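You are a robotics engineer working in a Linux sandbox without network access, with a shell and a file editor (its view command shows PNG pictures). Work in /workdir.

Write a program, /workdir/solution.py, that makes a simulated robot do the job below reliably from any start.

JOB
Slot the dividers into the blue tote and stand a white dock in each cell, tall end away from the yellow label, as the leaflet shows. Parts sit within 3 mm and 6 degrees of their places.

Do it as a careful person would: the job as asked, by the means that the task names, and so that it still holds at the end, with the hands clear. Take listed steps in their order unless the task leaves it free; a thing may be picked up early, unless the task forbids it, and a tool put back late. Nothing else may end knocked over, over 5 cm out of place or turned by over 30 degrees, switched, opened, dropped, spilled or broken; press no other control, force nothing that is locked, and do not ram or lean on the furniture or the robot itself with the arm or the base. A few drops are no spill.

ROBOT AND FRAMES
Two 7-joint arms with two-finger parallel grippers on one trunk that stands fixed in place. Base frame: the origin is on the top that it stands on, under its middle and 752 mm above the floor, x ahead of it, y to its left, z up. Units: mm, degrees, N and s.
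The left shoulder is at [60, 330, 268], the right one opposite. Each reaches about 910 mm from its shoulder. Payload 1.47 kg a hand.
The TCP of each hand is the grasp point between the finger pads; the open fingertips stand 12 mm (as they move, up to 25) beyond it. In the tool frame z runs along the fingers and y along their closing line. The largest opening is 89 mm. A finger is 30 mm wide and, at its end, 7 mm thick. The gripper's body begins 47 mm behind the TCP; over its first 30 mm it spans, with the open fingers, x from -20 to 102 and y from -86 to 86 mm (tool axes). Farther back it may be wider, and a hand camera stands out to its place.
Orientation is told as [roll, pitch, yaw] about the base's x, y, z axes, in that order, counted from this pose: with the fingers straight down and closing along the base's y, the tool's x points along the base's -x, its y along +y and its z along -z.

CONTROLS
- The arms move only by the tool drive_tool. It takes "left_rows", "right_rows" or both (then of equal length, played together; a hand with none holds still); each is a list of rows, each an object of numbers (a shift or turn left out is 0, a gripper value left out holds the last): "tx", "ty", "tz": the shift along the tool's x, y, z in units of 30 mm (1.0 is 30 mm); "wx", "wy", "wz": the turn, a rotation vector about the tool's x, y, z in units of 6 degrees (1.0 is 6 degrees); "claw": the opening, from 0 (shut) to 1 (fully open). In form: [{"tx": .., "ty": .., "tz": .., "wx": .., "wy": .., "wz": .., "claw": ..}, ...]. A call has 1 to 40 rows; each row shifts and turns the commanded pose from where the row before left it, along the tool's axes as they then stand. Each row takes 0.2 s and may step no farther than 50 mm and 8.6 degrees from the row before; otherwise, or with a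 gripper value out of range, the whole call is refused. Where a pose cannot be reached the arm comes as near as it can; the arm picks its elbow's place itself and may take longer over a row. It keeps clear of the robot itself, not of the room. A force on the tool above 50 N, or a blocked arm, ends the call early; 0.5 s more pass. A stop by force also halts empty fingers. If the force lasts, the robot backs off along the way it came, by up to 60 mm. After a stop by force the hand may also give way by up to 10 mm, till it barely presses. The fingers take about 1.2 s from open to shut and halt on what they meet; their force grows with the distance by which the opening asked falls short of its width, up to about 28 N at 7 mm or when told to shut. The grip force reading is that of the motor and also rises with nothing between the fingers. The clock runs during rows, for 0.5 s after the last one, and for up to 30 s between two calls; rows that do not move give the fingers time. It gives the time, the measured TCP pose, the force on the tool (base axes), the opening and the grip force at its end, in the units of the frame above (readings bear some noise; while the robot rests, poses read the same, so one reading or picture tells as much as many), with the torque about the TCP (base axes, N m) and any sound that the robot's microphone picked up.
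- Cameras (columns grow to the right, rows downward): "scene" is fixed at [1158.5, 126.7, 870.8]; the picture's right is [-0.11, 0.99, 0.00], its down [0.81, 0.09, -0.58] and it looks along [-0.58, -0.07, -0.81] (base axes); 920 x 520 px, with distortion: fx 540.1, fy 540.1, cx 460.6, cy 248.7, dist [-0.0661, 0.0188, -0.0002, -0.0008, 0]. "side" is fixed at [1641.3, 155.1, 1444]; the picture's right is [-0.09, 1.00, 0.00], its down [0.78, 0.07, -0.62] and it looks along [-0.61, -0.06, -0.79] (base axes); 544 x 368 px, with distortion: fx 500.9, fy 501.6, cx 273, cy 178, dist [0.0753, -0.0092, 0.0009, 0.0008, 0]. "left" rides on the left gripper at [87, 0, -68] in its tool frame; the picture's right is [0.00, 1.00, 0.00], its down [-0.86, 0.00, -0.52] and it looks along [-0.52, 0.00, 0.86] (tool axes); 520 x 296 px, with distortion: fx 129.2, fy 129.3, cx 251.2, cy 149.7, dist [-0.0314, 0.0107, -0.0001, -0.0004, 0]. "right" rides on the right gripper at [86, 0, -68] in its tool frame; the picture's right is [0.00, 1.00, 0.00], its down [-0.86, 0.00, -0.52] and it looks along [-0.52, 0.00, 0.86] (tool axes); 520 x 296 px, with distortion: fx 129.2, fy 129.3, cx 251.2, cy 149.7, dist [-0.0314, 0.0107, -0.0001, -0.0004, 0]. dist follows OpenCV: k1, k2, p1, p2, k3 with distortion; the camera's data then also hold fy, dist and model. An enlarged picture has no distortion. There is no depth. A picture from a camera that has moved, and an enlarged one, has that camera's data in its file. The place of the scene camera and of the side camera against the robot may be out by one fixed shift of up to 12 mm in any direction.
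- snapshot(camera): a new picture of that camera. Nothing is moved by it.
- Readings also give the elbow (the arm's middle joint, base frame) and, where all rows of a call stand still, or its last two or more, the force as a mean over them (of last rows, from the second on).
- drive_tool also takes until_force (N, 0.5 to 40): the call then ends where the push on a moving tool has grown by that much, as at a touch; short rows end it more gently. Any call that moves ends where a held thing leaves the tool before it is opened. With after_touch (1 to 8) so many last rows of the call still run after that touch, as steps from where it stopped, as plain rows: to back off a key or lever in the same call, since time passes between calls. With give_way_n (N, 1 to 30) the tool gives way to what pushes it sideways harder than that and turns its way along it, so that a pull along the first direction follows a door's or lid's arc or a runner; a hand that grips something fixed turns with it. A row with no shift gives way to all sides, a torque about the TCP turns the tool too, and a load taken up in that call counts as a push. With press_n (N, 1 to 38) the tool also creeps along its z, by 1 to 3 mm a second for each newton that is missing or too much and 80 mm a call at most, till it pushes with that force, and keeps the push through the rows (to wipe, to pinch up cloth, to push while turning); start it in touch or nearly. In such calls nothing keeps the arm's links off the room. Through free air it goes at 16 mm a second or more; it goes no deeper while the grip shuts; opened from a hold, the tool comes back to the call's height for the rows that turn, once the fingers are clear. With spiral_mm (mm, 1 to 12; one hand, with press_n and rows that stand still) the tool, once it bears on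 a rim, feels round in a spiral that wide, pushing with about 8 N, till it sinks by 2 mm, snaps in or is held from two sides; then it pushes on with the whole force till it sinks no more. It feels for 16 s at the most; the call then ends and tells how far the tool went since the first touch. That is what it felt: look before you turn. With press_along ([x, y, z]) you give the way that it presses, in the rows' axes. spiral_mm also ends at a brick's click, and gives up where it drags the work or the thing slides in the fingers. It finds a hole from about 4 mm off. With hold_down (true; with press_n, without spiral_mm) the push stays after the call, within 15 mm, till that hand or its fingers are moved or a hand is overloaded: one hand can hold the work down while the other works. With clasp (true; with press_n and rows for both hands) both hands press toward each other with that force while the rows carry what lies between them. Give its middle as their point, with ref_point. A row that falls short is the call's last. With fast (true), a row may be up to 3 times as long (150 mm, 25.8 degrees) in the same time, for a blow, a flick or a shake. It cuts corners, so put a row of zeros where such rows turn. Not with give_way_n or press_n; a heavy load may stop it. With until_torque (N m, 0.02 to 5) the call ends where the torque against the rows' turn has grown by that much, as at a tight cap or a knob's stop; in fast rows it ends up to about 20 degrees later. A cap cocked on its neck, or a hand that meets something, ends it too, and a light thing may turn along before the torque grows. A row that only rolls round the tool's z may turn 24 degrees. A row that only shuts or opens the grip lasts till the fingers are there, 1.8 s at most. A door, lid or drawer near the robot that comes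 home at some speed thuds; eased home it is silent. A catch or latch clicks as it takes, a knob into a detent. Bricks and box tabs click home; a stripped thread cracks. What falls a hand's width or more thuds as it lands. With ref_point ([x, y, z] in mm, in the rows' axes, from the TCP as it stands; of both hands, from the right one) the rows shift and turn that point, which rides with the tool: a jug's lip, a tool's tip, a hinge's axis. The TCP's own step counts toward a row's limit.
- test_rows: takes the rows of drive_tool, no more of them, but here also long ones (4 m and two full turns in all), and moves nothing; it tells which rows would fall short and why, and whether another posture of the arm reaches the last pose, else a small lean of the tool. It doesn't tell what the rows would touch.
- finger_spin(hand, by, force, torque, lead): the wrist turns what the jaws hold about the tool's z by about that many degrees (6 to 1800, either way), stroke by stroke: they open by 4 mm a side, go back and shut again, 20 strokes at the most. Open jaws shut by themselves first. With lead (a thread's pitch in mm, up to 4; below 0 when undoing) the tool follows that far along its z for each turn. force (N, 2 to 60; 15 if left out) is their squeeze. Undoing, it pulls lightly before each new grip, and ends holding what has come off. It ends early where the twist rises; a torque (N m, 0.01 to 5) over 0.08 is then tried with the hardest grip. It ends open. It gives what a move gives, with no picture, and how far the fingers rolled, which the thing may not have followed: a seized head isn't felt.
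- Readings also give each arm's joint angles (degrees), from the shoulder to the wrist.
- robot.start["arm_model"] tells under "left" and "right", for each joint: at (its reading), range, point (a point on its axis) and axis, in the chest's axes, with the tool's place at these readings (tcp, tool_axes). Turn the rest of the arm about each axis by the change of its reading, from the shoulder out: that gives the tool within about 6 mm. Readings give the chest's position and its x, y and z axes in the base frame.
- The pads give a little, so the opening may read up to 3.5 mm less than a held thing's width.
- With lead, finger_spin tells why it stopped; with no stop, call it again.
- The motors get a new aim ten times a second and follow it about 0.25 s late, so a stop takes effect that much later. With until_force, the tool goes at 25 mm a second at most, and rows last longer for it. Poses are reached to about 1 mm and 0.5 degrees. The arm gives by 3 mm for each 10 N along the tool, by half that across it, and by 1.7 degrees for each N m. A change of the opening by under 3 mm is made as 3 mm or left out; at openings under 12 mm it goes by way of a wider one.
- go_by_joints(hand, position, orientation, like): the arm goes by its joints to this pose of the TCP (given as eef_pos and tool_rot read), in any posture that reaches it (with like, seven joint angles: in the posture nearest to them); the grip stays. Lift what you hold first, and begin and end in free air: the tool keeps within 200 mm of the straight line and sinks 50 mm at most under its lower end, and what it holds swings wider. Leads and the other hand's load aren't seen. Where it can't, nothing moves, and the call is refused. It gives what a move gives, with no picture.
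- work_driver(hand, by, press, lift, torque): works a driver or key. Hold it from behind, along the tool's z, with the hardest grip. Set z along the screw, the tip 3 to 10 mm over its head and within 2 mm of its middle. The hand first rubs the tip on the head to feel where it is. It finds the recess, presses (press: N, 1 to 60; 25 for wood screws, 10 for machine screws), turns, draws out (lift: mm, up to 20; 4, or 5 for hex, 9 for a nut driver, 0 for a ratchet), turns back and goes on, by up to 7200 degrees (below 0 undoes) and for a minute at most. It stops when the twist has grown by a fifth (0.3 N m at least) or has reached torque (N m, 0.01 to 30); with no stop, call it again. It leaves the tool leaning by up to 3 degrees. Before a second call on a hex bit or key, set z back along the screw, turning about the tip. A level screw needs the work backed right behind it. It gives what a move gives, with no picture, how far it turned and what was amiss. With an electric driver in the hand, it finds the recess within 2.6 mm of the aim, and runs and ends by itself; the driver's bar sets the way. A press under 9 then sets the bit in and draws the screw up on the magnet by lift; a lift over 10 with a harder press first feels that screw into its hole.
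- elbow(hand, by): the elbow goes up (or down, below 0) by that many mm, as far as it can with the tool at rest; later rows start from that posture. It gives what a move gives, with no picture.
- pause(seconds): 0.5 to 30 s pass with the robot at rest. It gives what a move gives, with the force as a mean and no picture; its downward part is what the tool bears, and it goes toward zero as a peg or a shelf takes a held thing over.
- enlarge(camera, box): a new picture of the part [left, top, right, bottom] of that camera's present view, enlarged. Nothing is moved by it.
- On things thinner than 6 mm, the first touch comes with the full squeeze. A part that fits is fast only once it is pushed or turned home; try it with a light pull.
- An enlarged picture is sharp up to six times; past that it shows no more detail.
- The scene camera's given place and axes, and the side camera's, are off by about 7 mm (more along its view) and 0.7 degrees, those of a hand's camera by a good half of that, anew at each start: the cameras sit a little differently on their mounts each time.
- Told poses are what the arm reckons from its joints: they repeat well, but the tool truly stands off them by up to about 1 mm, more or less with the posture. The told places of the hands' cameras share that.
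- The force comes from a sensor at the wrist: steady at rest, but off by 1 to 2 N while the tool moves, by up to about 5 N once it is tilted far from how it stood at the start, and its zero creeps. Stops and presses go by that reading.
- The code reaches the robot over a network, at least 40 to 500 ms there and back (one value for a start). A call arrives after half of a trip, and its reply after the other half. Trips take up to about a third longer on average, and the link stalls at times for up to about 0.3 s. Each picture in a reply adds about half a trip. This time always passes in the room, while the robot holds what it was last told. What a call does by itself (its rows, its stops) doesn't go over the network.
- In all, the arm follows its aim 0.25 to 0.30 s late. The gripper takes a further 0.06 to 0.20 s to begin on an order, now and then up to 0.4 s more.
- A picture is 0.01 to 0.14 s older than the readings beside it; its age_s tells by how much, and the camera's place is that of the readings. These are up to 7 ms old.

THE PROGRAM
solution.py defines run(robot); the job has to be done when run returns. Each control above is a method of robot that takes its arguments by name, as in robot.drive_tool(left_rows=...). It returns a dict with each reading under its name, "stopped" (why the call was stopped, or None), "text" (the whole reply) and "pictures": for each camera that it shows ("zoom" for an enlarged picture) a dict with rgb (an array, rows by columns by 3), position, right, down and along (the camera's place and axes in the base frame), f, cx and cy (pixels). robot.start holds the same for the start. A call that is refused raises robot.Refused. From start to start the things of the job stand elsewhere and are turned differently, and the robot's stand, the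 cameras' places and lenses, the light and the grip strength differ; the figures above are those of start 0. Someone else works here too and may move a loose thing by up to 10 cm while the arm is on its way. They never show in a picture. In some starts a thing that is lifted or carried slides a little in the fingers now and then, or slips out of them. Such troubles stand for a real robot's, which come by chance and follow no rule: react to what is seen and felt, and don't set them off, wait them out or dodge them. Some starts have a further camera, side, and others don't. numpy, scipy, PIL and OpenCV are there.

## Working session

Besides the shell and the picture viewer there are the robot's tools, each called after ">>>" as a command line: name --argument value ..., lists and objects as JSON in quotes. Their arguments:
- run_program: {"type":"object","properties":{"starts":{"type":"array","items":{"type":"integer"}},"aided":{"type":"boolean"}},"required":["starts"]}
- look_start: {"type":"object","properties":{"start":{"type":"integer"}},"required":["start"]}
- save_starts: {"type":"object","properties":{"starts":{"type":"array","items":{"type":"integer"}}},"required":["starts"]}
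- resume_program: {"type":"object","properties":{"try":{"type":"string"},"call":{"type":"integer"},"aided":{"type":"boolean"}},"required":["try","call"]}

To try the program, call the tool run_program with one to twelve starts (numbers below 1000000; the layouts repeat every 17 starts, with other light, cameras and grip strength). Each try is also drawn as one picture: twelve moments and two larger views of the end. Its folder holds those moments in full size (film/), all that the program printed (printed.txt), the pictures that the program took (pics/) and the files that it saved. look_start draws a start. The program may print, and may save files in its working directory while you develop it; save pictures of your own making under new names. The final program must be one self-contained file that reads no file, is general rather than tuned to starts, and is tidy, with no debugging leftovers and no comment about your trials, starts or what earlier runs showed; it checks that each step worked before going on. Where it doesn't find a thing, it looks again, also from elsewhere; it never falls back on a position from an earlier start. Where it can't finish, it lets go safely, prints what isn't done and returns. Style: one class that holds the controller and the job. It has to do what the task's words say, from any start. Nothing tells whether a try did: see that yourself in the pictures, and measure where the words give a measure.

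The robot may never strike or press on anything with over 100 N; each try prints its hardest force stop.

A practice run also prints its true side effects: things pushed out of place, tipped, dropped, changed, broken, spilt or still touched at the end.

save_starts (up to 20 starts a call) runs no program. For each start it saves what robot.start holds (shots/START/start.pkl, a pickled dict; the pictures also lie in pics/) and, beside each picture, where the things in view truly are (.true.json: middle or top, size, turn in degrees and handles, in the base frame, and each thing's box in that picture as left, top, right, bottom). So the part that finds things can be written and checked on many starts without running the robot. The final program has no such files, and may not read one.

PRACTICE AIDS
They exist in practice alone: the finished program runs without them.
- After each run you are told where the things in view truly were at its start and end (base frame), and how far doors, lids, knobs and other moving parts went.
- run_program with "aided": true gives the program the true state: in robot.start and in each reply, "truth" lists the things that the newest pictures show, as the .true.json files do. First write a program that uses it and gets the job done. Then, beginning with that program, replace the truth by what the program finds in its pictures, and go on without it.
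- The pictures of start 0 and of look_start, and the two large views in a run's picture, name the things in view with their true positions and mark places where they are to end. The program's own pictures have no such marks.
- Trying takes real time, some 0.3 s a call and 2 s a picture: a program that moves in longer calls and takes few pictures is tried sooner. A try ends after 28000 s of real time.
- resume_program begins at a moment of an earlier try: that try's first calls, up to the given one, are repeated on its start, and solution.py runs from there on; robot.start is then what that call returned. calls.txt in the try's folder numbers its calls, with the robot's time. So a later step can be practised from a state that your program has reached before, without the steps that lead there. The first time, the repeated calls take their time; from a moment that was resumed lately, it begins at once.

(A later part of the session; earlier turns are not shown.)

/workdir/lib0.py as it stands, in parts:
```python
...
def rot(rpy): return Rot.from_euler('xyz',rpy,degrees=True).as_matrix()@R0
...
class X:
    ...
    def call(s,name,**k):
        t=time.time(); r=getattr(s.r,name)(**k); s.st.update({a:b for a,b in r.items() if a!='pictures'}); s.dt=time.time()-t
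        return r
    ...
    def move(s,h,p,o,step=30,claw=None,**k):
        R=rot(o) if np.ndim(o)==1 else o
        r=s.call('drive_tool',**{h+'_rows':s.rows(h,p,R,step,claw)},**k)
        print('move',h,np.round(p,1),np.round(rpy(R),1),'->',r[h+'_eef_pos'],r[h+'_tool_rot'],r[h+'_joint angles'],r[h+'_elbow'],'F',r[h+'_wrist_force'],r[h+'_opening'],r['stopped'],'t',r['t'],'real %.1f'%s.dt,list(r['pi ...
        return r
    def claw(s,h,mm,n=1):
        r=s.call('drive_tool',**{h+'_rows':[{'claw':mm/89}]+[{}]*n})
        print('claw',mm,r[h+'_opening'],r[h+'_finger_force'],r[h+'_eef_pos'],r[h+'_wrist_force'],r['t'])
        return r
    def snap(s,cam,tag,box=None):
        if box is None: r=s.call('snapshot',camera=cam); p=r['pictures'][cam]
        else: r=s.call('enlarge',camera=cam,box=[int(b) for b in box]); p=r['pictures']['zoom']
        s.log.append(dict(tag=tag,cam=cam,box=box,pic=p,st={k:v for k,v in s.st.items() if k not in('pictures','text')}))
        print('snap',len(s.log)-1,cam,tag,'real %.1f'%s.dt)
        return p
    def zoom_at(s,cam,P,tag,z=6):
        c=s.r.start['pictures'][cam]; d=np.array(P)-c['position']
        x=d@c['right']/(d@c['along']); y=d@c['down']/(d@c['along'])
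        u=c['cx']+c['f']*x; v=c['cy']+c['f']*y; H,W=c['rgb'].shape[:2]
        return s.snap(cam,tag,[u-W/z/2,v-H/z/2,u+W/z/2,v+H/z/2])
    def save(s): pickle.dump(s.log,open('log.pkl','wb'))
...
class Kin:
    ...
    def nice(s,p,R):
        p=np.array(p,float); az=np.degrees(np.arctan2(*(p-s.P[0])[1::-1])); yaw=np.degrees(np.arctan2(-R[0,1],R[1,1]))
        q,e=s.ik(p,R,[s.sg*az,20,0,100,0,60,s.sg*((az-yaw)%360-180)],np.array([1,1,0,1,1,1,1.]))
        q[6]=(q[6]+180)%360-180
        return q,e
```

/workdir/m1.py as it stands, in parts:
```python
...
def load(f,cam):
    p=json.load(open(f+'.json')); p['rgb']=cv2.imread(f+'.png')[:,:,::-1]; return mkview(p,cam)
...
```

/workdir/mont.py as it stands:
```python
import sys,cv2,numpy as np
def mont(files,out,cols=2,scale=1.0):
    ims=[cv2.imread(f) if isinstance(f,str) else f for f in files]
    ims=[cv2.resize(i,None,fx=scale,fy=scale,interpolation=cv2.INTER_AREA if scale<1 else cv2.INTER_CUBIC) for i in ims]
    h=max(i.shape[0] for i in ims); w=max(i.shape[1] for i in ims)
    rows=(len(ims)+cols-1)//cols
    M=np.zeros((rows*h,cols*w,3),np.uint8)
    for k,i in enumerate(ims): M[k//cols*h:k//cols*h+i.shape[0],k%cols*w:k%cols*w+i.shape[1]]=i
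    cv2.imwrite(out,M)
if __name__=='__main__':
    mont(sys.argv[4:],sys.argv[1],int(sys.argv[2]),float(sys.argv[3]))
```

```bash
cd /workdir && grep -E "TRUTH|claw|stopped|^\[" runs/007_start3/printed.txt | sed 's/: the force on the tool changed.*got//; s/\] \[[-0-9., ]*\] \[[-0-9., ]*\] F/] F/' | cut -c1-170; grep snap runs/007_start3/printed.txt | awk '{printf "%s:%s ",$2,$4}' | cut -c1-520; python3 - <<'E'
import pickle,cv2
from mont import mont
L=pickle.load(open('runs/007_start3/log.pkl','rb'))
mont([cv2.resize(L[i]['pic']['rgb'][:,:,::-1],(520,296),interpolation=cv2.INTER_AREA) for i in (13,14,16,24,40,42,43,52,75)],'v/a.png',3,1)
E
```

```text
claw 0 0.0 23.0 [499.9, -195.0, 149.7] [0.2, 0.1, -0.2] 6.4
move right [ 500 -195   20] [  0.   0. -90.] -> [500.6, -195.1, 28.3] [0.4, 0.1, -90.0] F [0.1, 0.0, 0.1] 0.0 stopped in row 15 (right hand) t 11.7 real 3.1 []
claw 0 2.2 24.4 [259.7, -130.9, 41.9] [0.0, -0.3, -0.2] 20.9
TRUTH 16 [([260.0, -131.0, 105.0], 0.0, 0)]
TRUTH 16 [([500.0, -195.0, 61.0], 90.0, 0)]
move right [ 500 -195   40] [  0.   0. -90.] -> [500.4, -194.1, 46.0] [-0.2, 0.0, -89.9] F [-0.5, 0.0, 0.0] 2.2 stopped in row 24 (right hand) t 33.8 real 8.2 []
TRUTH 16 [([501.0, -195.0, 21.0], 90.0, 0)]
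claw 15 14.8 0.1 [499.8, -195.2, 46.0] [-0.3, 0.4, -0.4] 35.7
TRUTH 16 [([500.0, -195.0, 21.0], 90.0, 0)]
claw 0 2.2 24.4 [724.4, -131.2, 41.5] [0.0, 0.1, -0.3] 44.5
TRUTH 16 [([740.0, -131.0, 105.0], 0.0, 180)]
move right [ 485.  -158.3   40. ] [  0.   0. 180.] -> [485.0, -158.2, 62.2] [-0.1, 0.2, -179.9] F [-0.3, -0.2, 1.2] 2.2 stopped in row 16 (right hand) t 54.8 real 4.9 []
TRUTH 16 [([501.0, -158.0, 34.0], 0.0, 178)]
claw 15 14.8 0.0 [485.5, -158.8, 62.9] [0.2, -1.7, 2.6] 56.8
TRUTH 16 [([500.0, -158.0, 21.0], 0.0, 179)]
claw 0 34.8 28.0 [666.5, -284.6, 60.3] [-0.1, 0.2, 0.0] 64.4
TRUTH 16 [([667.0, -287.0, 24.0], 1.0, 0)]
TRUTH 16 [([667.0, -287.0, 94.0], 1.0, 0)]
[-0.2, 0.0, -0.7] 34.8
TRUTH 16 [([667.0, -287.0, 93.0], 1.0, 0)]
TRUTH 16 [([525.0, -121.0, 70.0], 0.0, 0)]
move right [ 525.7 -118.6   50. ] [  0.   0. -90.] -> [526.1, -118.2, 64.4] [-0.1, -0.2, -90.1] F [-0.2, -0.1, 0.5] 34.8 stopped in row 25 (right hand) t 96.5 real 4.7 []
TRUTH 16 [([526.0, -121.0, 28.0], 0.0, 0)]
claw 42 42.2 0.0 [526.1, -118.2, 64.3] [0.0, -0.1, -0.6] 98.2
TRUTH 16 [([526.0, -121.0, 28.0], 0.0, 0)]
claw 0 37.4 27.7 [666.8, -195.5, 53.8] [-0.1, -0.2, 0.0] 104.5
TRUTH 16 [([667.0, -199.0, 24.0], 4.0, 0)]
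TRUTH 16 [([668.0, -199.0, 101.0], 4.0, 0)]
[0.2, 0.1, -0.8] 37.4
TRUTH 16 [([668.0, -199.0, 100.0], 4.0, 0)]
TRUTH 16 [([475.0, -122.0, 75.0], 0.0, 0)]
move right [ 474.3 -118.6   50. ] [  0.   0. -90.] -> [474.0, -118.3, 58.0] [0.0, 0.1, -90.3] F [-0.2, 0.2, 0.0] 36.6 stopped in row 26 (right hand) t 136.8 real 5.6 []
TRUTH 16 [([474.0, -122.0, 28.0], 0.0, 0)]
claw 42 41.4 0.1 [474.4, -119.0, 57.6] [-1.9, 0.4, -0.9] 138.6
TRUTH 16 [([474.0, -122.0, 28.0], 0.0, 0)]
0:f 1:f 2:f 3:prediv 4:prediv 5:prediv 6:prediv 7:t 8:div 9:div 10:div 11:div 12:t 13:div 14:div 15:div 16:div 17:t 18:div 19:div 20:div 21:div 22:t 23:t 24:div 25:div 26:div 27:div 28:t 29:div 30:div 31:div 32:div 33:t 34:predock 35:predock 36:predock 37:predock 38:t 39:dock 40:dock 41:dock 42:dock 43:t 44:t 45:dock 46:dock 47:dock 48:dock 49:t 50:dock 51:dock 52:dock 53:dock 54:t 55:t 56:predock 57:predock 58:predock 59:predock 60:t 61:dock 62:dock 63:dock 64:dock 65:t 66:t 67:dock 68:dock 69:dock 70:dock 71:t 72
```

View /workdir/v/a.png

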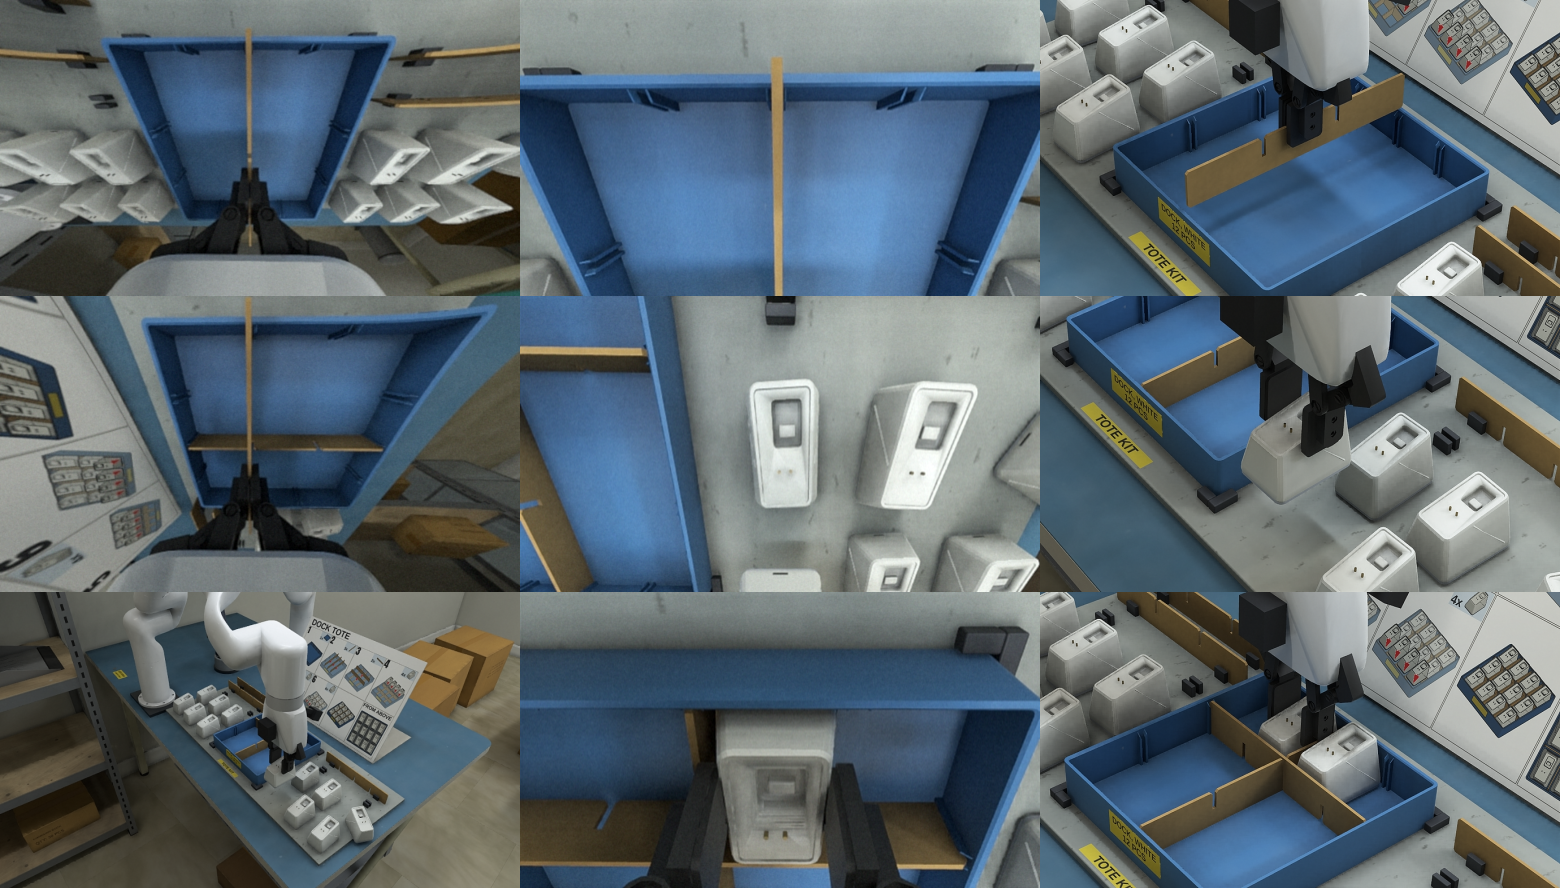

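```bash
cd /workdir
cat lib0.py - > solution.py <<'E'
import sys
def run(robot):
    sys.stdout=open('log.txt','w')
    try: run2(robot)
    finally: sys.stdout.close(); sys.stdout=sys.__stdout__
def run2(robot):
    x=X(robot); h='right'; K=Kin(robot.start,h); z0=robot.start['truth'][0]['foot_top_z'][0]
    def go(p,o,K=K,h=h):
        p=np.add(p,[0,0,z0]); q,e=K.nice(p,rot(o))
        try:
            r=x.call('go_by_joints',hand=h,position=[float(v) for v in p],orientation=[float(v) for v in o],like=[float(v) for v in q])
            print('GO',p,o,r[h+'_eef_pos'],r[h+'_opening'],r['stopped'],r['t'],[l for l in r['text'].split('\n') if not l.startswith(('left','right','chest','t:'))])
        except robot.Refused as ex: print('REFUSED',p,o,ex); x.move(h,p,o)
    def mv(p,o,**k): return x.move(h,np.add(p,[0,0,z0]),o,**k)
    def tr(i,tag):
        x.call('snapshot',camera='scene'); T=x.st['truth']; p,R=x.pose(h)
        print('TRUTH',tag,i,len(T),T[i]['centre'],T[i]['yaw'],T[i]['tilt'],'rel',np.round(R.T@(T[i]['centre']-p)),x.st['right_opening'],x.st['t']); return T[i]
    go([300,500,420],[0,0,90],Kin(robot.start,'left'),'left')
    go([480,-230,300],[0,0,-90])
    for p,o in (([500,-190,130],[0,0,-90]),([500,-190,130],[0,0,-180]),([500,-190,130],[0,0,90]),([600,-220,130],[0,0,90]),([400,-220,130],[0,0,90]),([520,-190,130],[0,0,-10]),([520,-190,130],[0,25,-10]),([480,-190,130],[0,-20,-180]),([500,-220,130],[25,0,-90]),([500,-220,130],[-25,0,-90]),([600,-220,130],[0,0,-90]),([400,-220,130],[0,0,-90]),([500,-160,80],[0,0,-90])):
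        go(p,o); x.snap(h,'cal',[60,0,442,217])
    x.snap(h,'f',[165,160,338,259])
    def carry(i,off,gy,zt,op,dst,dy):
        t=tr(i,'before'); c=np.array(t['centre'][:2]); go([*(c+off),130],[0,0,gy+t['yaw']]); x.claw(h,op)
        t2=tr(i,'hover')
        if t2['centre']!=t['centre']: print('MOVED'); x.snap('scene','moved'); return
        mv([*(c+off),zt+24.4],[0,0,gy+t['yaw']]); x.claw(h,0); tr(i,'shut')
        mv([*(c+off),130],[0,0,gy+t['yaw']],step=15); tr(i,'lifted')
        (go if i%2 else mv)([*dst,130],[0,0,dy]); tr(i,'carried'); x.snap(h,'held%d'%i,[60,0,442,217]); x.snap(h,'held%d'%i,[165,110,338,209]); x.zoom_at('scene',x.pose(h)[0]-[0,0,25],'held%d'%i,3.5)
        mv([*dst,zt+24.4+45],[0,0,dy]); mv([*dst,zt+24.4],[0,0,dy],step=4,until_force=5); tr(i,'down')
        x.claw(h,x.st['right_opening']+7); mv([*dst,130],[0,0,dy]); tr(i,'left')
    for i,u in enumerate((-51.4,0,51.4)): carry(i,[0,0],180,18,22,(500+u,-195),-90)
    for i,v in ((3,36.7),(4,-36.7)): carry(i,[-25.7,0],180,18,22,(474.3,-195+v),180)
    for k,i in enumerate((5,8,9,11,14,12)): carry(i,[0,3],-90,35,60,(500+51.4*(k%4-1.5),-192+73.4*(1-k//4)),-90)
    x.save()
E
```

```text
(no output)
```

>>> run_program --starts '[20,37,54,71,88,105,122,139]' --aided true

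```text
start 20: the program ran to its end; ended at 290 s after 249 calls; force stops 0; side effects: none; picture: runs/008_start20/film.png
truly, at the start (base frame, mm): long divider middle [260.0, -131.0, 20.0], turned 0.0 degrees; long divider middle [260.0, -93.0, 20.0], turned 0.0 degrees; long divider middle [260.0, -55.0, 20.0], turned 0.0 degrees; cross divider middle [740.0, -131.0, 20.0], turned 0.0 degrees; cross divider middle [740.0, -93.0, 20.0], turned 0.0 degrees; white charging dock middle [333.0, -287.0, 27.0], turned 4.0 degrees; white charging dock middle [253.0, -287.0, 27.0], turned 0.0 degrees; white charging dock middle [181.0, -287.0, 27.0], turned 3.0 degrees; white charging dock middle [332.0, -199.0, 27.0], turned 4.0 degrees; white charging dock middle [256.0, -199.0, 27.0], turned 1.0 degrees; white charging dock middle [180.0, -199.0, 27.0], turned -3.0 degrees; white charging dock middle [667.0, -287.0, 27.0], turned 1.0 degrees; white charging dock middle [743.0, -287.0, 27.0], turned 3.0 degrees; white charging dock middle [821.0, -287.0, 27.0], turned 4.0 degrees; white charging dock middle [667.0, -199.0, 27.0], turned 3.0 degrees; white charging dock middle [743.0, -199.0, 27.0], turned -2.0 degrees
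truly, at the end (base frame, mm): long divider middle [448.0, -195.0, 24.0], turned 90.0 degrees; long divider middle [500.0, -195.0, 24.0], turned 90.0 degrees; long divider middle [552.0, -194.0, 24.0], turned 90.0 degrees; cross divider middle [500.0, -157.0, 24.0], turned 0.0 degrees; cross divider middle [500.0, -232.0, 24.0], turned 0.0 degrees; white charging dock middle [423.0, -121.0, 31.0], turned 0.0 degrees; white charging dock middle [253.0, -287.0, 27.0], turned 0.0 degrees; white charging dock middle [181.0, -287.0, 27.0], turned 3.0 degrees; white charging dock middle [475.0, -120.0, 31.0], turned 0.0 degrees; white charging dock middle [526.0, -123.0, 31.0], turned 0.0 degrees; white charging dock middle [180.0, -199.0, 27.0], turned -3.0 degrees; white charging dock middle [578.0, -122.0, 31.0], turned 0.0 degrees; white charging dock middle [474.0, -194.0, 31.0], turned 0.0 degrees; white charging dock middle [821.0, -287.0, 27.0], turned 4.0 degrees; white charging dock middle [423.0, -194.0, 31.0], turned 0.0 degrees; white charging dock middle [743.0, -199.0, 27.0], turned -2.0 degrees

start 37: the program ran to its end; ended at 278 s after 249 calls; force stops 0; side effects: none; picture: runs/008_start37/film.png
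truly, at the start (base frame, mm): long divider middle [260.0, -131.0, 19.0], turned 0.0 degrees; long divider middle [260.0, -93.0, 19.0], turned 0.0 degrees; long divider middle [260.0, -55.0, 19.0], turned 0.0 degrees; cross divider middle [740.0, -131.0, 19.0], turned 0.0 degrees; cross divider middle [740.0, -93.0, 19.0], turned 0.0 degrees; white charging dock middle [333.0, -287.0, 26.0], turned 4.0 degrees; white charging dock middle [253.0, -287.0, 26.0], turned 0.0 degrees; white charging dock middle [181.0, -287.0, 26.0], turned 3.0 degrees; white charging dock middle [332.0, -199.0, 26.0], turned 4.0 degrees; white charging dock middle [256.0, -199.0, 26.0], turned 1.0 degrees; white charging dock middle [180.0, -199.0, 26.0], turned -3.0 degrees; white charging dock middle [667.0, -287.0, 26.0], turned 1.0 degrees; white charging dock middle [743.0, -287.0, 26.0], turned 3.0 degrees; white charging dock middle [821.0, -287.0, 26.0], turned 4.0 degrees; white charging dock middle [667.0, -199.0, 26.0], turned 3.0 degrees; white charging dock middle [743.0, -199.0, 26.0], turned -2.0 degrees
truly, at the end (base frame, mm): long divider middle [448.0, -194.0, 23.0], turned 90.0 degrees; long divider middle [500.0, -194.0, 23.0], turned 90.0 degrees; long divider middle [260.0, -38.0, 6.0], turned 0.0 degrees; cross divider middle [500.0, -157.0, 23.0], turned 0.0 degrees; cross divider middle [499.0, -231.0, 23.0], turned 0.0 degrees; white charging dock middle [424.0, -122.0, 30.0], turned 0.0 degrees; white charging dock middle [253.0, -287.0, 26.0], turned 0.0 degrees; white charging dock middle [181.0, -287.0, 26.0], turned 3.0 degrees; white charging dock middle [475.0, -121.0, 30.0], turned 0.0 degrees; white charging dock middle [526.0, -122.0, 30.0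], turned 0.0 degrees; white charging dock middle [180.0, -199.0, 26.0], turned -3.0 degrees; white charging dock middle [578.0, -122.0, 30.0], turned 0.0 degrees; white charging dock middle [475.0, -196.0, 30.0], turned 0.0 degrees; white charging dock middle [821.0, -287.0, 26.0], turned 4.0 degrees; white charging dock middle [423.0, -194.0, 30.0], turned 0.0 degrees; white charging dock middle [743.0, -199.0, 26.0], turned -2.0 degrees

start 54: the program ran to its end; ended at 230 s after 249 calls; force stops 1, the hardest at 61 N; side effects: none; picture: runs/008_start54/film.png
truly, at the start (base frame, mm): long divider middle [260.0, -131.0, 22.0], turned 0.0 degrees; long divider middle [260.0, -93.0, 22.0], turned 0.0 degrees; long divider middle [260.0, -55.0, 22.0], turned 0.0 degrees; cross divider middle [740.0, -131.0, 22.0], turned 0.0 degrees; cross divider middle [740.0, -93.0, 22.0], turned 0.0 degrees; white charging dock middle [333.0, -287.0, 29.0], turned 4.0 degrees; white charging dock middle [253.0, -287.0, 29.0], turned 0.0 degrees; white charging dock middle [181.0, -287.0, 29.0], turned 3.0 degrees; white charging dock middle [332.0, -199.0, 29.0], turned 4.0 degrees; white charging dock middle [256.0, -199.0, 29.0], turned 1.0 degrees; white charging dock middle [180.0, -199.0, 29.0], turned -3.0 degrees; white charging dock middle [667.0, -287.0, 29.0], turned 1.0 degrees; white charging dock middle [743.0, -287.0, 29.0], turned 3.0 degrees; white charging dock middle [821.0, -287.0, 29.0], turned 4.0 degrees; white charging dock middle [667.0, -199.0, 29.0], turned 3.0 degrees; white charging dock middle [743.0, -199.0, 29.0], turned -2.0 degrees
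truly, at the end (base frame, mm): long divider middle [449.0, -195.0, 26.0], turned 90.0 degrees; long divider middle [492.0, -190.0, 29.0], turned 87.0 degrees; long divider middle [260.0, -55.0, 22.0], turned 0.0 degrees; cross divider middle [501.0, -181.0, 45.0], turned 4.0 degrees; cross divider middle [500.0, -232.0, 40.0], turned 0.0 degrees; white charging dock middle [423.0, -120.0, 33.0], turned 0.0 degrees; white charging dock middle [253.0, -287.0, 29.0], turned 0.0 degrees; white charging dock middle [181.0, -287.0, 29.0], turned 3.0 degrees; white charging dock middle [497.0, -130.0, 64.0], turned 2.0 degrees; white charging dock middle [542.0, -128.0, 29.0], turned -179.0 degrees; white charging dock middle [180.0, -199.0, 29.0], turned -3.0 degrees; white charging dock middle [585.0, -121.0, 54.0], turned 1.0 degrees; white charging dock middle [475.0, -196.0, 69.0], turned 0.0 degrees; white charging dock middle [821.0, -287.0, 29.0], turned 4.0 degrees; white charging dock middle [673.0, -200.0, 29.0], turned -2.0 degrees; white charging dock middle [743.0, -199.0, 29.0], turned -2.0 degrees

start 71: the program ran to its end; ended at 281 s after 249 calls; force stops 0; side effects: none; picture: runs/008_start71/film.png
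truly, at the start (base frame, mm): long divider middle [260.0, -131.0, 16.0], turned 0.0 degrees; long divider middle [260.0, -93.0, 16.0], turned 0.0 degrees; long divider middle [260.0, -55.0, 16.0], turned 0.0 degrees; cross divider middle [740.0, -131.0, 16.0], turned 0.0 degrees; cross divider middle [740.0, -93.0, 16.0], turned 0.0 degrees; white charging dock middle [333.0, -287.0, 23.0], turned 4.0 degrees; white charging dock middle [253.0, -287.0, 23.0], turned 0.0 degrees; white charging dock middle [181.0, -287.0, 23.0], turned 3.0 degrees; white charging dock middle [332.0, -199.0, 23.0], turned 4.0 degrees; white charging dock middle [256.0, -199.0, 23.0], turned 1.0 degrees; white charging dock middle [180.0, -199.0, 23.0], turned -3.0 degrees; white charging dock middle [667.0, -287.0, 23.0], turned 1.0 degrees; white charging dock middle [743.0, -287.0, 23.0], turned 3.0 degrees; white charging dock middle [821.0, -287.0, 23.0], turned 4.0 degrees; white charging dock middle [667.0, -199.0, 23.0], turned 3.0 degrees; white charging dock middle [743.0, -199.0, 23.0], turned -2.0 degrees
truly, at the end (base frame, mm): long divider middle [449.0, -194.0, 20.0], turned 90.0 degrees; long divider middle [500.0, -194.0, 20.0], turned 90.0 degrees; long divider middle [552.0, -194.0, 20.0], turned 90.0 degrees; cross divider middle [500.0, -157.0, 20.0], turned 0.0 degrees; cross divider middle [500.0, -231.0, 20.0], turned 0.0 degrees; white charging dock middle [423.0, -121.0, 27.0], turned 0.0 degrees; white charging dock middle [253.0, -287.0, 23.0], turned 0.0 degrees; white charging dock middle [181.0, -287.0, 23.0], turned 3.0 degrees; white charging dock middle [474.0, -122.0, 27.0], turned 0.0 degrees; white charging dock middle [526.0, -122.0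, 27.0], turned 0.0 degrees; white charging dock middle [180.0, -199.0, 23.0], turned -3.0 degrees; white charging dock middle [577.0, -122.0, 27.0], turned 0.0 degrees; white charging dock middle [474.0, -195.0, 27.0], turned 0.0 degrees; white charging dock middle [821.0, -287.0, 23.0], turned 4.0 degrees; white charging dock middle [424.0, -196.0, 27.0], turned 0.0 degrees; white charging dock middle [743.0, -199.0, 23.0], turned -2.0 degrees

start 88: the program ran to its end; ended at 251 s after 249 calls; force stops 0; side effects: none; picture: runs/008_start88/film.png
truly, at the start (base frame, mm): long divider middle [260.0, -131.0, 25.0], turned 0.0 degrees; long divider middle [260.0, -93.0, 25.0], turned 0.0 degrees; long divider middle [260.0, -55.0, 25.0], turned 0.0 degrees; cross divider middle [740.0, -131.0, 25.0], turned 0.0 degrees; cross divider middle [740.0, -93.0, 25.0], turned 0.0 degrees; white charging dock middle [333.0, -287.0, 33.0], turned 4.0 degrees; white charging dock middle [253.0, -287.0, 33.0], turned 0.0 degrees; white charging dock middle [181.0, -287.0, 33.0], turned 3.0 degrees; white charging dock middle [332.0, -199.0, 33.0], turned 4.0 degrees; white charging dock middle [256.0, -199.0, 33.0], turned 1.0 degrees; white charging dock middle [180.0, -199.0, 33.0], turned -3.0 degrees; white charging dock middle [667.0, -287.0, 33.0], turned 1.0 degrees; white charging dock middle [743.0, -287.0, 33.0], turned 3.0 degrees; white charging dock middle [821.0, -287.0, 33.0], turned 4.0 degrees; white charging dock middle [667.0, -199.0, 33.0], turned 3.0 degrees; white charging dock middle [743.0, -199.0, 33.0], turned -2.0 degrees
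truly, at the end (base frame, mm): long divider middle [449.0, -195.0, 29.0], turned 90.0 degrees; long divider middle [500.0, -195.0, 29.0], turned 90.0 degrees; long divider middle [552.0, -195.0, 29.0], turned 90.0 degrees; cross divider middle [500.0, -158.0, 29.0], turned 0.0 degrees; cross divider middle [500.0, -231.0, 29.0], turned 0.0 degrees; white charging dock middle [424.0, -122.0, 37.0], turned 0.0 degrees; white charging dock middle [253.0, -287.0, 33.0], turned 0.0 degrees; white charging dock middle [181.0, -287.0, 33.0], turned 3.0 degrees; white charging dock middle [474.0, -123.0, 37.0], turned 0.0 degrees; white charging dock middle [525.0, -121.0, 37.0], turned 0.0 degrees; white charging dock middle [180.0, -199.0, 33.0], turned -3.0 degrees; white charging dock middle [576.0, -121.0, 37.0], turned 0.0 degrees; white charging dock middle [474.0, -195.0, 37.0], turned 0.0 degrees; white charging dock middle [821.0, -287.0, 33.0], turned 4.0 degrees; white charging dock middle [423.0, -196.0, 37.0], turned 0.0 degrees; white charging dock middle [743.0, -199.0, 33.0], turned -2.0 degrees

start 105: the program ran to its end; ended at 240 s after 249 calls; force stops 0; side effects: none; picture: runs/008_start105/film.png
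truly, at the start (base frame, mm): long divider middle [260.0, -131.0, 22.0], turned 0.0 degrees; long divider middle [260.0, -93.0, 22.0], turned 0.0 degrees; long divider middle [260.0, -55.0, 22.0], turned 0.0 degrees; cross divider middle [740.0, -131.0, 22.0], turned 0.0 degrees; cross divider middle [740.0, -93.0, 22.0], turned 0.0 degrees; white charging dock middle [333.0, -287.0, 29.0], turned 4.0 degrees; white charging dock middle [253.0, -287.0, 29.0], turned 0.0 degrees; white charging dock middle [181.0, -287.0, 29.0], turned 3.0 degrees; white charging dock middle [332.0, -199.0, 29.0], turned 4.0 degrees; white charging dock middle [256.0, -199.0, 29.0], turned 1.0 degrees; white charging dock middle [180.0, -199.0, 29.0], turned -3.0 degrees; white charging dock middle [667.0, -287.0, 29.0], turned 1.0 degrees; white charging dock middle [743.0, -287.0, 29.0], turned 3.0 degrees; white charging dock middle [821.0, -287.0, 29.0], turned 4.0 degrees; white charging dock middle [667.0, -199.0, 29.0], turned 3.0 degrees; white charging dock middle [743.0, -199.0, 29.0], turned -2.0 degrees
truly, at the end (base frame, mm): long divider middle [448.0, -195.0, 26.0], turned 90.0 degrees; long divider middle [500.0, -195.0, 26.0], turned 90.0 degrees; long divider middle [552.0, -195.0, 26.0], turned 90.0 degrees; cross divider middle [500.0, -158.0, 26.0], turned 0.0 degrees; cross divider middle [499.0, -232.0, 26.0], turned 0.0 degrees; white charging dock middle [424.0, -121.0, 33.0], turned 0.0 degrees; white charging dock middle [253.0, -287.0, 29.0], turned 0.0 degrees; white charging dock middle [181.0, -287.0, 29.0], turned 3.0 degrees; white charging dock middle [475.0, -121.0, 33.0], turned 0.0 degrees; white charging dock middle [525.0, -122.0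, 33.0], turned 0.0 degrees; white charging dock middle [180.0, -199.0, 29.0], turned -3.0 degrees; white charging dock middle [577.0, -122.0, 33.0], turned 0.0 degrees; white charging dock middle [475.0, -195.0, 33.0], turned 0.0 degrees; white charging dock middle [821.0, -287.0, 29.0], turned 4.0 degrees; white charging dock middle [423.0, -195.0, 33.0], turned 1.0 degrees; white charging dock middle [743.0, -199.0, 29.0], turned -2.0 degrees

start 122: the program ran to its end; ended at 289 s after 249 calls; force stops 0; side effects: none; picture: runs/008_start122/film.png
truly, at the start (base frame, mm): long divider middle [260.0, -131.0, 17.0], turned 0.0 degrees; long divider middle [260.0, -93.0, 17.0], turned 0.0 degrees; long divider middle [260.0, -55.0, 17.0], turned 0.0 degrees; cross divider middle [740.0, -131.0, 17.0], turned 0.0 degrees; cross divider middle [740.0, -93.0, 17.0], turned 0.0 degrees; white charging dock middle [333.0, -287.0, 24.0], turned 4.0 degrees; white charging dock middle [253.0, -287.0, 24.0], turned 0.0 degrees; white charging dock middle [181.0, -287.0, 24.0], turned 3.0 degrees; white charging dock middle [332.0, -199.0, 24.0], turned 4.0 degrees; white charging dock middle [256.0, -199.0, 24.0], turned 1.0 degrees; white charging dock middle [180.0, -199.0, 24.0], turned -3.0 degrees; white charging dock middle [667.0, -287.0, 24.0], turned 1.0 degrees; white charging dock middle [743.0, -287.0, 24.0], turned 3.0 degrees; white charging dock middle [821.0, -287.0, 24.0], turned 4.0 degrees; white charging dock middle [667.0, -199.0, 24.0], turned 3.0 degrees; white charging dock middle [743.0, -199.0, 24.0], turned -2.0 degrees
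truly, at the end (base frame, mm): long divider middle [449.0, -195.0, 21.0], turned 90.0 degrees; long divider middle [500.0, -195.0, 21.0], turned 90.0 degrees; long divider middle [552.0, -195.0, 21.0], turned 90.0 degrees; cross divider middle [501.0, -158.0, 21.0], turned 0.0 degrees; cross divider middle [500.0, -231.0, 21.0], turned 0.0 degrees; white charging dock middle [424.0, -122.0, 28.0], turned 0.0 degrees; white charging dock middle [253.0, -287.0, 24.0], turned 0.0 degrees; white charging dock middle [181.0, -287.0, 24.0], turned 3.0 degrees; white charging dock middle [474.0, -122.0, 28.0], turned 0.0 degrees; white charging dock middle [526.0, -121.0, 28.0], turned 0.0 degrees; white charging dock middle [180.0, -199.0, 24.0], turned -3.0 degrees; white charging dock middle [577.0, -121.0, 28.0], turned 0.0 degrees; white charging dock middle [475.0, -196.0, 28.0], turned 0.0 degrees; white charging dock middle [821.0, -287.0, 24.0], turned 4.0 degrees; white charging dock middle [423.0, -194.0, 28.0], turned 0.0 degrees; white charging dock middle [743.0, -199.0, 24.0], turned -2.0 degrees

start 139: the program ran to its end; ended at 298 s after 249 calls; force stops 0; side effects: none; picture: runs/008_start139/film.png
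truly, at the start (base frame, mm): long divider middle [260.0, -131.0, 25.0], turned 0.0 degrees; long divider middle [260.0, -93.0, 25.0], turned 0.0 degrees; long divider middle [260.0, -55.0, 25.0], turned 0.0 degrees; cross divider middle [740.0, -131.0, 25.0], turned 0.0 degrees; cross divider middle [740.0, -93.0, 25.0], turned 0.0 degrees; white charging dock middle [333.0, -287.0, 32.0], turned 4.0 degrees; white charging dock middle [253.0, -287.0, 32.0], turned 0.0 degrees; white charging dock middle [181.0, -287.0, 32.0], turned 3.0 degrees; white charging dock middle [332.0, -199.0, 32.0], turned 4.0 degrees; white charging dock middle [256.0, -199.0, 32.0], turned 1.0 degrees; white charging dock middle [180.0, -199.0, 32.0], turned -3.0 degrees; white charging dock middle [667.0, -287.0, 32.0], turned 1.0 degrees; white charging dock middle [743.0, -287.0, 32.0], turned 3.0 degrees; white charging dock middle [821.0, -287.0, 32.0], turned 4.0 degrees; white charging dock middle [667.0, -199.0, 32.0], turned 3.0 degrees; white charging dock middle [743.0, -199.0, 32.0], turned -2.0 degrees
truly, at the end (base frame, mm): long divider middle [447.0, -194.0, 29.0], turned 90.0 degrees; long divider middle [259.0, -93.0, 25.0], turned 0.0 degrees; long divider middle [551.0, -195.0, 29.0], turned 90.0 degrees; cross divider middle [499.0, -158.0, 29.0], turned 0.0 degrees; cross divider middle [499.0, -232.0, 29.0], turned 0.0 degrees; white charging dock middle [422.0, -120.0, 36.0], turned 0.0 degrees; white charging dock middle [253.0, -287.0, 32.0], turned 0.0 degrees; white charging dock middle [181.0, -287.0, 32.0], turned 3.0 degrees; white charging dock middle [473.0, -121.0, 36.0], turned 0.0 degrees; white charging dock middle [267.0, -173.0, 32.0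], turned -2.0 degrees; white charging dock middle [180.0, -199.0, 32.0], turned -3.0 degrees; white charging dock middle [576.0, -122.0, 36.0], turned 0.0 degrees; white charging dock middle [475.0, -195.0, 36.0], turned 0.0 degrees; white charging dock middle [821.0, -287.0, 32.0], turned 4.0 degrees; white charging dock middle [421.0, -195.0, 36.0], turned 0.0 degrees; white charging dock middle [743.0, -199.0, 32.0], turned -2.0 degrees
```

```bash
cd /workdir; python3 - <<'E'
import re,glob
for s in (20,37,54,71,88,105,122,139):
    txt=open(f'runs/008_start{s}/log.txt').read().split('\n'); D={}
    for l in txt:
        m=re.match(r'TRUTH (\w+) (\d+) \d+ (\[.*?\]) (\S+) (\S+) rel \[(.*?)\] (\S+) (\S+)',l)
        if m: D.setdefault(int(m[2]),{})[m[1]]=([float(v) for v in m[6].split()],m[5],m[7],m[8])
    for i,d in D.items():
        if max(abs(a-b) for k in ('lifted','carried','down') for a,b in zip(d['shut'][0],d[k][0]))>1.5 or d['carried'][1] not in ('0','180'):
            print(s,i,[(k,*d[k]) for k in ('shut','lifted','carried','down')])
E
for a in "37 2" "54 1" "139 1" "139 9"; do set -- $a; echo "== $a"; grep -A4 "TRUTH shut $2 " runs/008_start$1/log.txt | sed 's/\] \[[-0-9., ]*\] \[[-0-9., ]*\] F/] F/' | cut -c1-330; done; grep -h REFUSED runs/008*/log.txt | sort | uniq -c | head -5
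```

```text
20 0 [('shut', [0.0, -0.0, 26.0], '0', '2.4', '52.3'), ('lifted', [0.0, -0.0, 26.0], '0', '2.4', '54.6'), ('carried', [-2.0, -0.0, 26.0], '0', '2.4', '58.1'), ('down', [-1.0, 1.0, 26.0], '0', '2.4', '63.8')]
20 1 [('shut', [-0.0, 0.0, 25.0], '0', '2.4', '75.2'), ('lifted', [-0.0, -0.0, 25.0], '0', '2.4', '77.5'), ('carried', [-2.0, 1.0, 24.0], '0', '2.4', '81.1'), ('down', [-1.0, 1.0, 25.0], '0', '2.4', '86.8')]
20 4 [('shut', [25.0, 1.0, 26.0], '180', '2.4', '144.1'), ('lifted', [26.0, 1.0, 24.0], '180', '2.4', '146.4'), ('carried', [26.0, 0.0, 26.0], '180', '2.4', '149.5'), ('down', [26.0, 1.0, 26.0], '180', '2.4', '155.3')]
20 9 [('shut', [-4.0, -0.0, 35.0], '1', '35.2', '209.2'), ('lifted', [-4.0, 1.0, 34.0], '1', '35.2', '211.3'), ('carried', [-4.0, 0.0, 35.0], '1', '35.2', '213.8'), ('down', [-5.0, 0.0, 35.0], '1', '35.2', '219.6')]
20 11 [('shut', [-3.0, -0.0, 36.0], '1', '34.8', '231.3'), ('lifted', [-4.0, -0.0, 36.0], '1', '34.8', '233.4'), ('carried', [-5.0, 1.0, 36.0], '1', '34.8', '235.0'), ('down', [-3.0, 1.0, 36.0], '1', '34.8', '241.2')]
20 14 [('shut', [-3.0, 1.0, 36.0], '1', '35.2', '253.6'), ('lifted', [-4.0, 0.0, 35.0], '1', '35.2', '255.8'), ('carried', [-3.0, 0.0, 36.0], '2', '35.2', '258.7'), ('down', [-2.0, 1.0, 36.0], '1', '35.2', '264.2')]
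20 12 [('shut', [-3.0, -0.0, 35.0], '0', '34.8', '275.5'), ('lifted', [-3.0, -0.0, 36.0], '0', '34.8', '277.5'), ('carried', [-3.0, -0.0, 35.0], '1', '34.8', '280.5'), ('down', [-3.0, 1.0, 35.0], '0', '34.8', '286.3')]
37 0 [('shut', [0.0, -0.0, 25.0], '0', '2.4', '51.7'), ('lifted', [-1.0, -0.0, 25.0], '0', '2.4', '53.9'), ('carried', [-0.0, -0.0, 25.0], '1', '2.4', '57.2'), ('down', [0.0, -0.0, 25.0], '0', '2.4', '62.6')]
37 2 [('shut', [-0.0, 0.0, 26.0], '0', '2.4', '95.8'), ('lifted', [-0.0, -17.0, 109.0], '134', '0.0', '97.5'), ('carried', [157.0, -291.0, 126.0], '134', '0.0', '101.1'), ('down', [157.0, -292.0, 37.0], '134', '0.0', '106.3')]
54 0 [('shut', [1.0, -0.0, 25.0], '0', '2.4', '45.5'), ('lifted', [1.0, -0.0, 25.0], '0', '2.4', '47.3'), ('carried', [0.0, -0.0, 25.0], '1', '2.4', '50.5'), ('down', [-0.0, -0.0, 25.0], '0', '2.4', '55.0')]
54 1 [('shut', [0.0, -0.0, 26.0], '0', '2.4', '64.8'), ('lifted', [0.0, 0.0, 26.0], '0', '2.4', '66.7'), ('carried', [5.0, -6.0, 91.0], '10', '0.0', '69.9'), ('down', [10.0, -10.0, 32.0], '10', '0.0', '73.1')]
54 2 [('shut', [1.0, 0.0, 25.0], '0', '2.4', '83.0'), ('lifted', [-1.0, 1.0, 114.0], '3', '0.0', '84.9'), ('carried', [-3.0, -2.0, 114.0], '1', '0.0', '85.5'), ('down', [140.0, -292.0, 27.0], '0', '0.0', '91.8')]
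54 9 [('shut', [-3.0, 0.0, 36.0], '0', '35.2', '171.5'), ('lifted', [-4.0, 0.0, 35.0], '0', '35.2', '173.2'), ('carried', [-3.0, -0.0, 35.0], '9', '36.1', '175.2'), ('down', [-5.0, 1.0, 23.0], '15', '40.7', '177.8')]
54 14 [('shut', [-3.0, 0.0, 36.0], '0', '35.2', '202.3'), ('lifted', [-4.0, 5.0, 106.0], '0', '1.1', '204.2'), ('carried', [-9.0, 250.0, 108.0], '0', '0.0', '206.7'), ('down', [-9.0, 250.0, 34.0], '0', '0.0', '210.8')]
71 3 [('shut', [25.0, -2.0, 26.0], '180', '2.3', '119.5'), ('lifted', [25.0, -2.0, 26.0], '180', '2.3', '121.7'), ('carried', [25.0, -0.0, 26.0], '180', '2.3', '124.3'), ('down', [25.0, -0.0, 26.0], '180', '2.3', '129.8')]
71 4 [('shut', [26.0, -1.0, 25.0], '179', '2.3', '141.2'), ('lifted', [26.0, -1.0, 23.0], '180', '2.3', '143.4'), ('carried', [26.0, -1.0, 25.0], '180', '2.3', '146.4'), ('down', [26.0, -1.0, 25.0], '180', '2.3', '152.0')]
71 5 [('shut', [-2.0, 0.0, 34.0], '1', '35.1', '164.3'), ('lifted', [-2.0, 1.0, 34.0], '1', '35.1', '166.3'), ('carried', [-3.0, -0.0, 35.0], '1', '35.1', '168.2'), ('down', [-2.0, -0.0, 34.0], '0', '35.1', '173.6')]
71 8 [('shut', [-3.0, 0.0, 34.0], '0', '35.1', '183.7'), ('lifted', [-3.0, 0.0, 35.0], '0', '35.1', '185.7'), ('carried', [-3.0, -0.0, 35.0], '1', '35.1', '188.7'), ('down', [-3.0, 0.0, 34.0], '0', '35.1', '194.1')]
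88 3 [('shut', [26.0, 0.0, 25.0], '180', '2.3', '109.8'), ('lifted', [26.0, -0.0, 25.0], '180', '2.3', '111.9'), ('carried', [26.0, 0.0, 26.0], '180', '2.3', '114.2'), ('down', [26.0, -0.0, 27.0], '180', '2.3', '118.9')]
88 8 [('shut', [-3.0, 1.0, 35.0], '0', '35.3', '166.4'), ('lifted', [-4.0, 1.0, 35.0], '0', '35.3', '168.1'), ('carried', [-4.0, 1.0, 34.0], '1', '35.3', '170.1'), ('down', [-4.0, 0.0, 34.0], '0', '35.3', '174.6')]
105 0 [('shut', [-0.0, -0.0, 25.0], '0', '2.3', '42.8'), ('lifted', [-1.0, 0.0, 25.0], '0', '2.3', '44.6'), ('carried', [-2.0, -0.0, 25.0], '0', '2.3', '47.7'), ('down', [-1.0, -0.0, 25.0], '0', '2.3', '52.2')]
105 2 [('shut', [0.0, 1.0, 26.0], '0', '2.3', '79.3'), ('lifted', [-1.0, 0.0, 25.0], '0', '2.3', '81.2'), ('carried', [-1.0, 1.0, 26.0], '0', '2.3', '84.2'), ('down', [-2.0, -0.0, 25.0], '0', '2.3', '88.8')]
105 4 [('shut', [24.0, 2.0, 26.0], '180', '2.3', '119.3'), ('lifted', [25.0, 1.0, 26.0], '180', '2.3', '121.2'), ('carried', [24.0, 1.0, 29.0], '178', '2.3', '123.9'), ('down', [24.0, 1.0, 27.0], '180', '2.3', '128.3')]
105 12 [('shut', [-3.0, -1.0, 36.0], '0', '35.2', '228.6'), ('lifted', [-3.0, -0.0, 35.0], '0', '35.2', '230.4'), ('carried', [-3.0, 0.0, 35.0], '1', '35.2', '233.1'), ('down', [-3.0, 0.0, 35.0], '0', '35.2', '237.4')]
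122 0 [('shut', [-0.0, -1.0, 26.0], '0', '2.5', '54.7'), ('lifted', [-1.0, -1.0, 26.0], '0', '2.5', '57.0'), ('carried', [-0.0, 1.0, 26.0], '0', '2.5', '60.4'), ('down', [-0.0, 0.0, 25.0], '0', '2.5', '66.1')]
122 2 [('shut', [-0.0, -0.0, 25.0], '0', '2.5', '101.2'), ('lifted', [-0.0, -1.0, 26.0], '0', '2.5', '103.5'), ('carried', [-0.0, 0.0, 28.0], '0', '2.5', '107.0'), ('down', [-1.0, 1.0, 27.0], '0', '2.5', '112.7')]
122 5 [('shut', [-4.0, 1.0, 36.0], '1', '34.8', '171.5'), ('lifted', [-4.0, 1.0, 36.0], '1', '34.8', '173.6'), ('carried', [-4.0, 0.0, 36.0], '1', '34.8', '176.2'), ('down', [-3.0, 1.0, 36.0], '0', '34.8', '181.7')]
122 14 [('shut', [-3.0, 1.0, 35.0], '0', '34.8', '253.8'), ('lifted', [-3.0, -0.0, 35.0], '0', '34.8', '255.8'), ('carried', [-3.0, 1.0, 40.0], '3', '32.8', '258.7'), ('down', [-3.0, 1.0, 40.0], '3', '32.8', '264.0')]
122 12 [('shut', [-4.0, 1.0, 35.0], '1', '34.8', '275.4'), ('lifted', [-4.0, 1.0, 35.0], '1', '34.8', '277.5'), ('carried', [-3.0, 1.0, 36.0], '1', '34.8', '280.5'), ('down', [-4.0, 0.0, 35.0], '1', '34.8', '286.0')]
139 1 [('shut', [-1.0, -0.0, 26.0], '0', '2.2', '78.5'), ('lifted', [-1.0, 1.0, 88.0], '0', '0.0', '80.3'), ('carried', [103.0, -241.0, 114.0], '0', '0.0', '84.0'), ('down', [103.0, -240.0, 24.0], '0', '0.0', '89.8')]
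139 5 [('shut', [-3.0, 1.0, 35.0], '0', '35.5', '173.4'), ('lifted', [-3.0, 0.0, 35.0], '0', '35.5', '175.6'), ('carried', [-3.0, -1.0, 40.0], '2', '33.7', '178.4'), ('down', [-3.0, -1.0, 40.0], '2', '33.7', '184.7')]
139 8 [('shut', [-2.0, -0.0, 36.0], '1', '35.1', '196.6'), ('lifted', [-3.0, 0.0, 36.0], '1', '35.1', '198.8'), ('carried', [-2.0, -1.0, 35.0], '1', '35.1', '201.1'), ('down', [-2.0, -0.0, 36.0], '1', '35.1', '206.9')]
139 9 [('shut', [-3.0, 0.0, 35.0], '0', '35.5', '218.1'), ('lifted', [24.0, 11.0, 106.0], '0', '3.0', '220.1'), ('carried', [-54.0, -259.0, 106.0], '0', '0.0', '222.7'), ('down', [-54.0, -258.0, 35.0], '0', '0.0', '228.2')]
139 14 [('shut', [-3.0, 0.0, 35.0], '1', '35.1', '261.2'), ('lifted', [-3.0, -0.0, 35.0], '1', '35.1', '263.3'), ('carried', [-4.0, 0.0, 35.0], '1', '35.1', '266.2'), ('down', [-4.0, -0.0, 34.0], '1', '35.1', '271.9')]
== 37 2
TRUTH shut 2 16 [260.0, -55.0, 19.0] 0.0 0 rel [-0.  0. 26.] 2.4 95.8
move right [260. -55. 132.] [  0.   0. 180.] -> [260.1, -55.4, 114.7] [0.0, 0.1, -180.0] F [-0.1, 0.1, 0.1] 0.0 stopped in row 5 (right hand): the held thing left the tool; the commanded pose is now the measured one t 97.5 real 1.8 []
TRUTH lifted 2 16 [260.0, -38.0, 6.0] 0.0 134 rel [ -0. -17. 109.] 0.0 97.5
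move right [ 551.4 -195.   132. ] [  0.   0. -90.] -> [551.5, -195.1, 131.2] [-0.2, 0.1, -89.9] F [0.0, 0.1, 0.2] 0.0 None t 101.1 real 2.4 []
TRUTH carried 2 16 [260.0, -38.0, 6.0] 0.0 134 rel [ 157. -291.  126.] 0.0 101.1
== 54 1
TRUTH shut 1 16 [260.0, -93.0, 22.0] 0.0 0 rel [ 0. -0. 26.] 2.4 64.8
move right [260. -93. 135.] [  0.   0. 180.] -> [259.8, -92.7, 135.9] [0.0, 0.1, -179.6] F [-0.2, 0.0, 0.0] 2.4 None t 66.7 real 2.3 []
TRUTH lifted 1 16 [260.0, -93.0, 110.0] 0.0 0 rel [ 0.  0. 26.] 2.4 66.7
GO [ 500. -195.  135.] [0, 0, -90] [495.7, -190.1, 136.0] 0.0 stopped (right hand): the held thing left the tool; the commanded pose is now the measured one 69.9 ['stopped (right hand): the held thing left the tool; the commanded pose is now the measured one']
TRUTH carried 1 16 [490.0, -185.0, 45.0] 85.0 10 rel [ 5. -6. 91.] 0.0 69.9
== 139 1
TRUTH shut 1 16 [259.0, -93.0, 25.0] 0.0 0 rel [-1. -0. 26.] 2.2 78.5
move right [260. -93. 138.] [  0.   0. 180.] -> [260.1, -92.6, 113.5] [-0.1, 0.0, -179.7] F [-0.6, -0.2, 0.0] 0.0 stopped in row 5 (right hand): the held thing left the tool; the commanded pose is now the measured one t 80.3 real 2.8 []
TRUTH lifted 1 16 [259.0, -93.0, 25.0] 0.0 0 rel [-1.  1. 88.] 0.0 80.3
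GO [ 500. -195.  138.] [0, 0, -90] [500.6, -195.1, 137.9] 0.0 None 84.0 []
TRUTH carried 1 16 [259.0, -93.0, 25.0] 0.0 0 rel [ 103. -241.  114.] 0.0 84.0
== 139 9
TRUTH shut 9 16 [256.0, -199.0, 32.0] 1.0 0 rel [-3.  0. 35.] 35.5 218.1
move right [ 256. -196.  138.] [  0.   0. -89.] -> [256.1, -196.7, 138.2] [0.1, 0.0, -89.0] F [-0.4, -0.2, -0.1] 3.0 stopped in row 5 (right hand): the held thing left the tool; the commanded pose is now the measured one t 220.1 real 2.2 []
TRUTH lifted 9 16 [267.0, -173.0, 32.0] -2.0 0 rel [ 24.  11. 106.] 3.0 220.1
GO [ 525.7 -118.6  138. ] [0, 0, -90] [525.9, -118.7, 138.2] 0.0 None 222.7 []
TRUTH carried 9 16 [267.0, -173.0, 32.0] -2.0 0 rel [ -54. -259.  106.] 0.0 222.7
```

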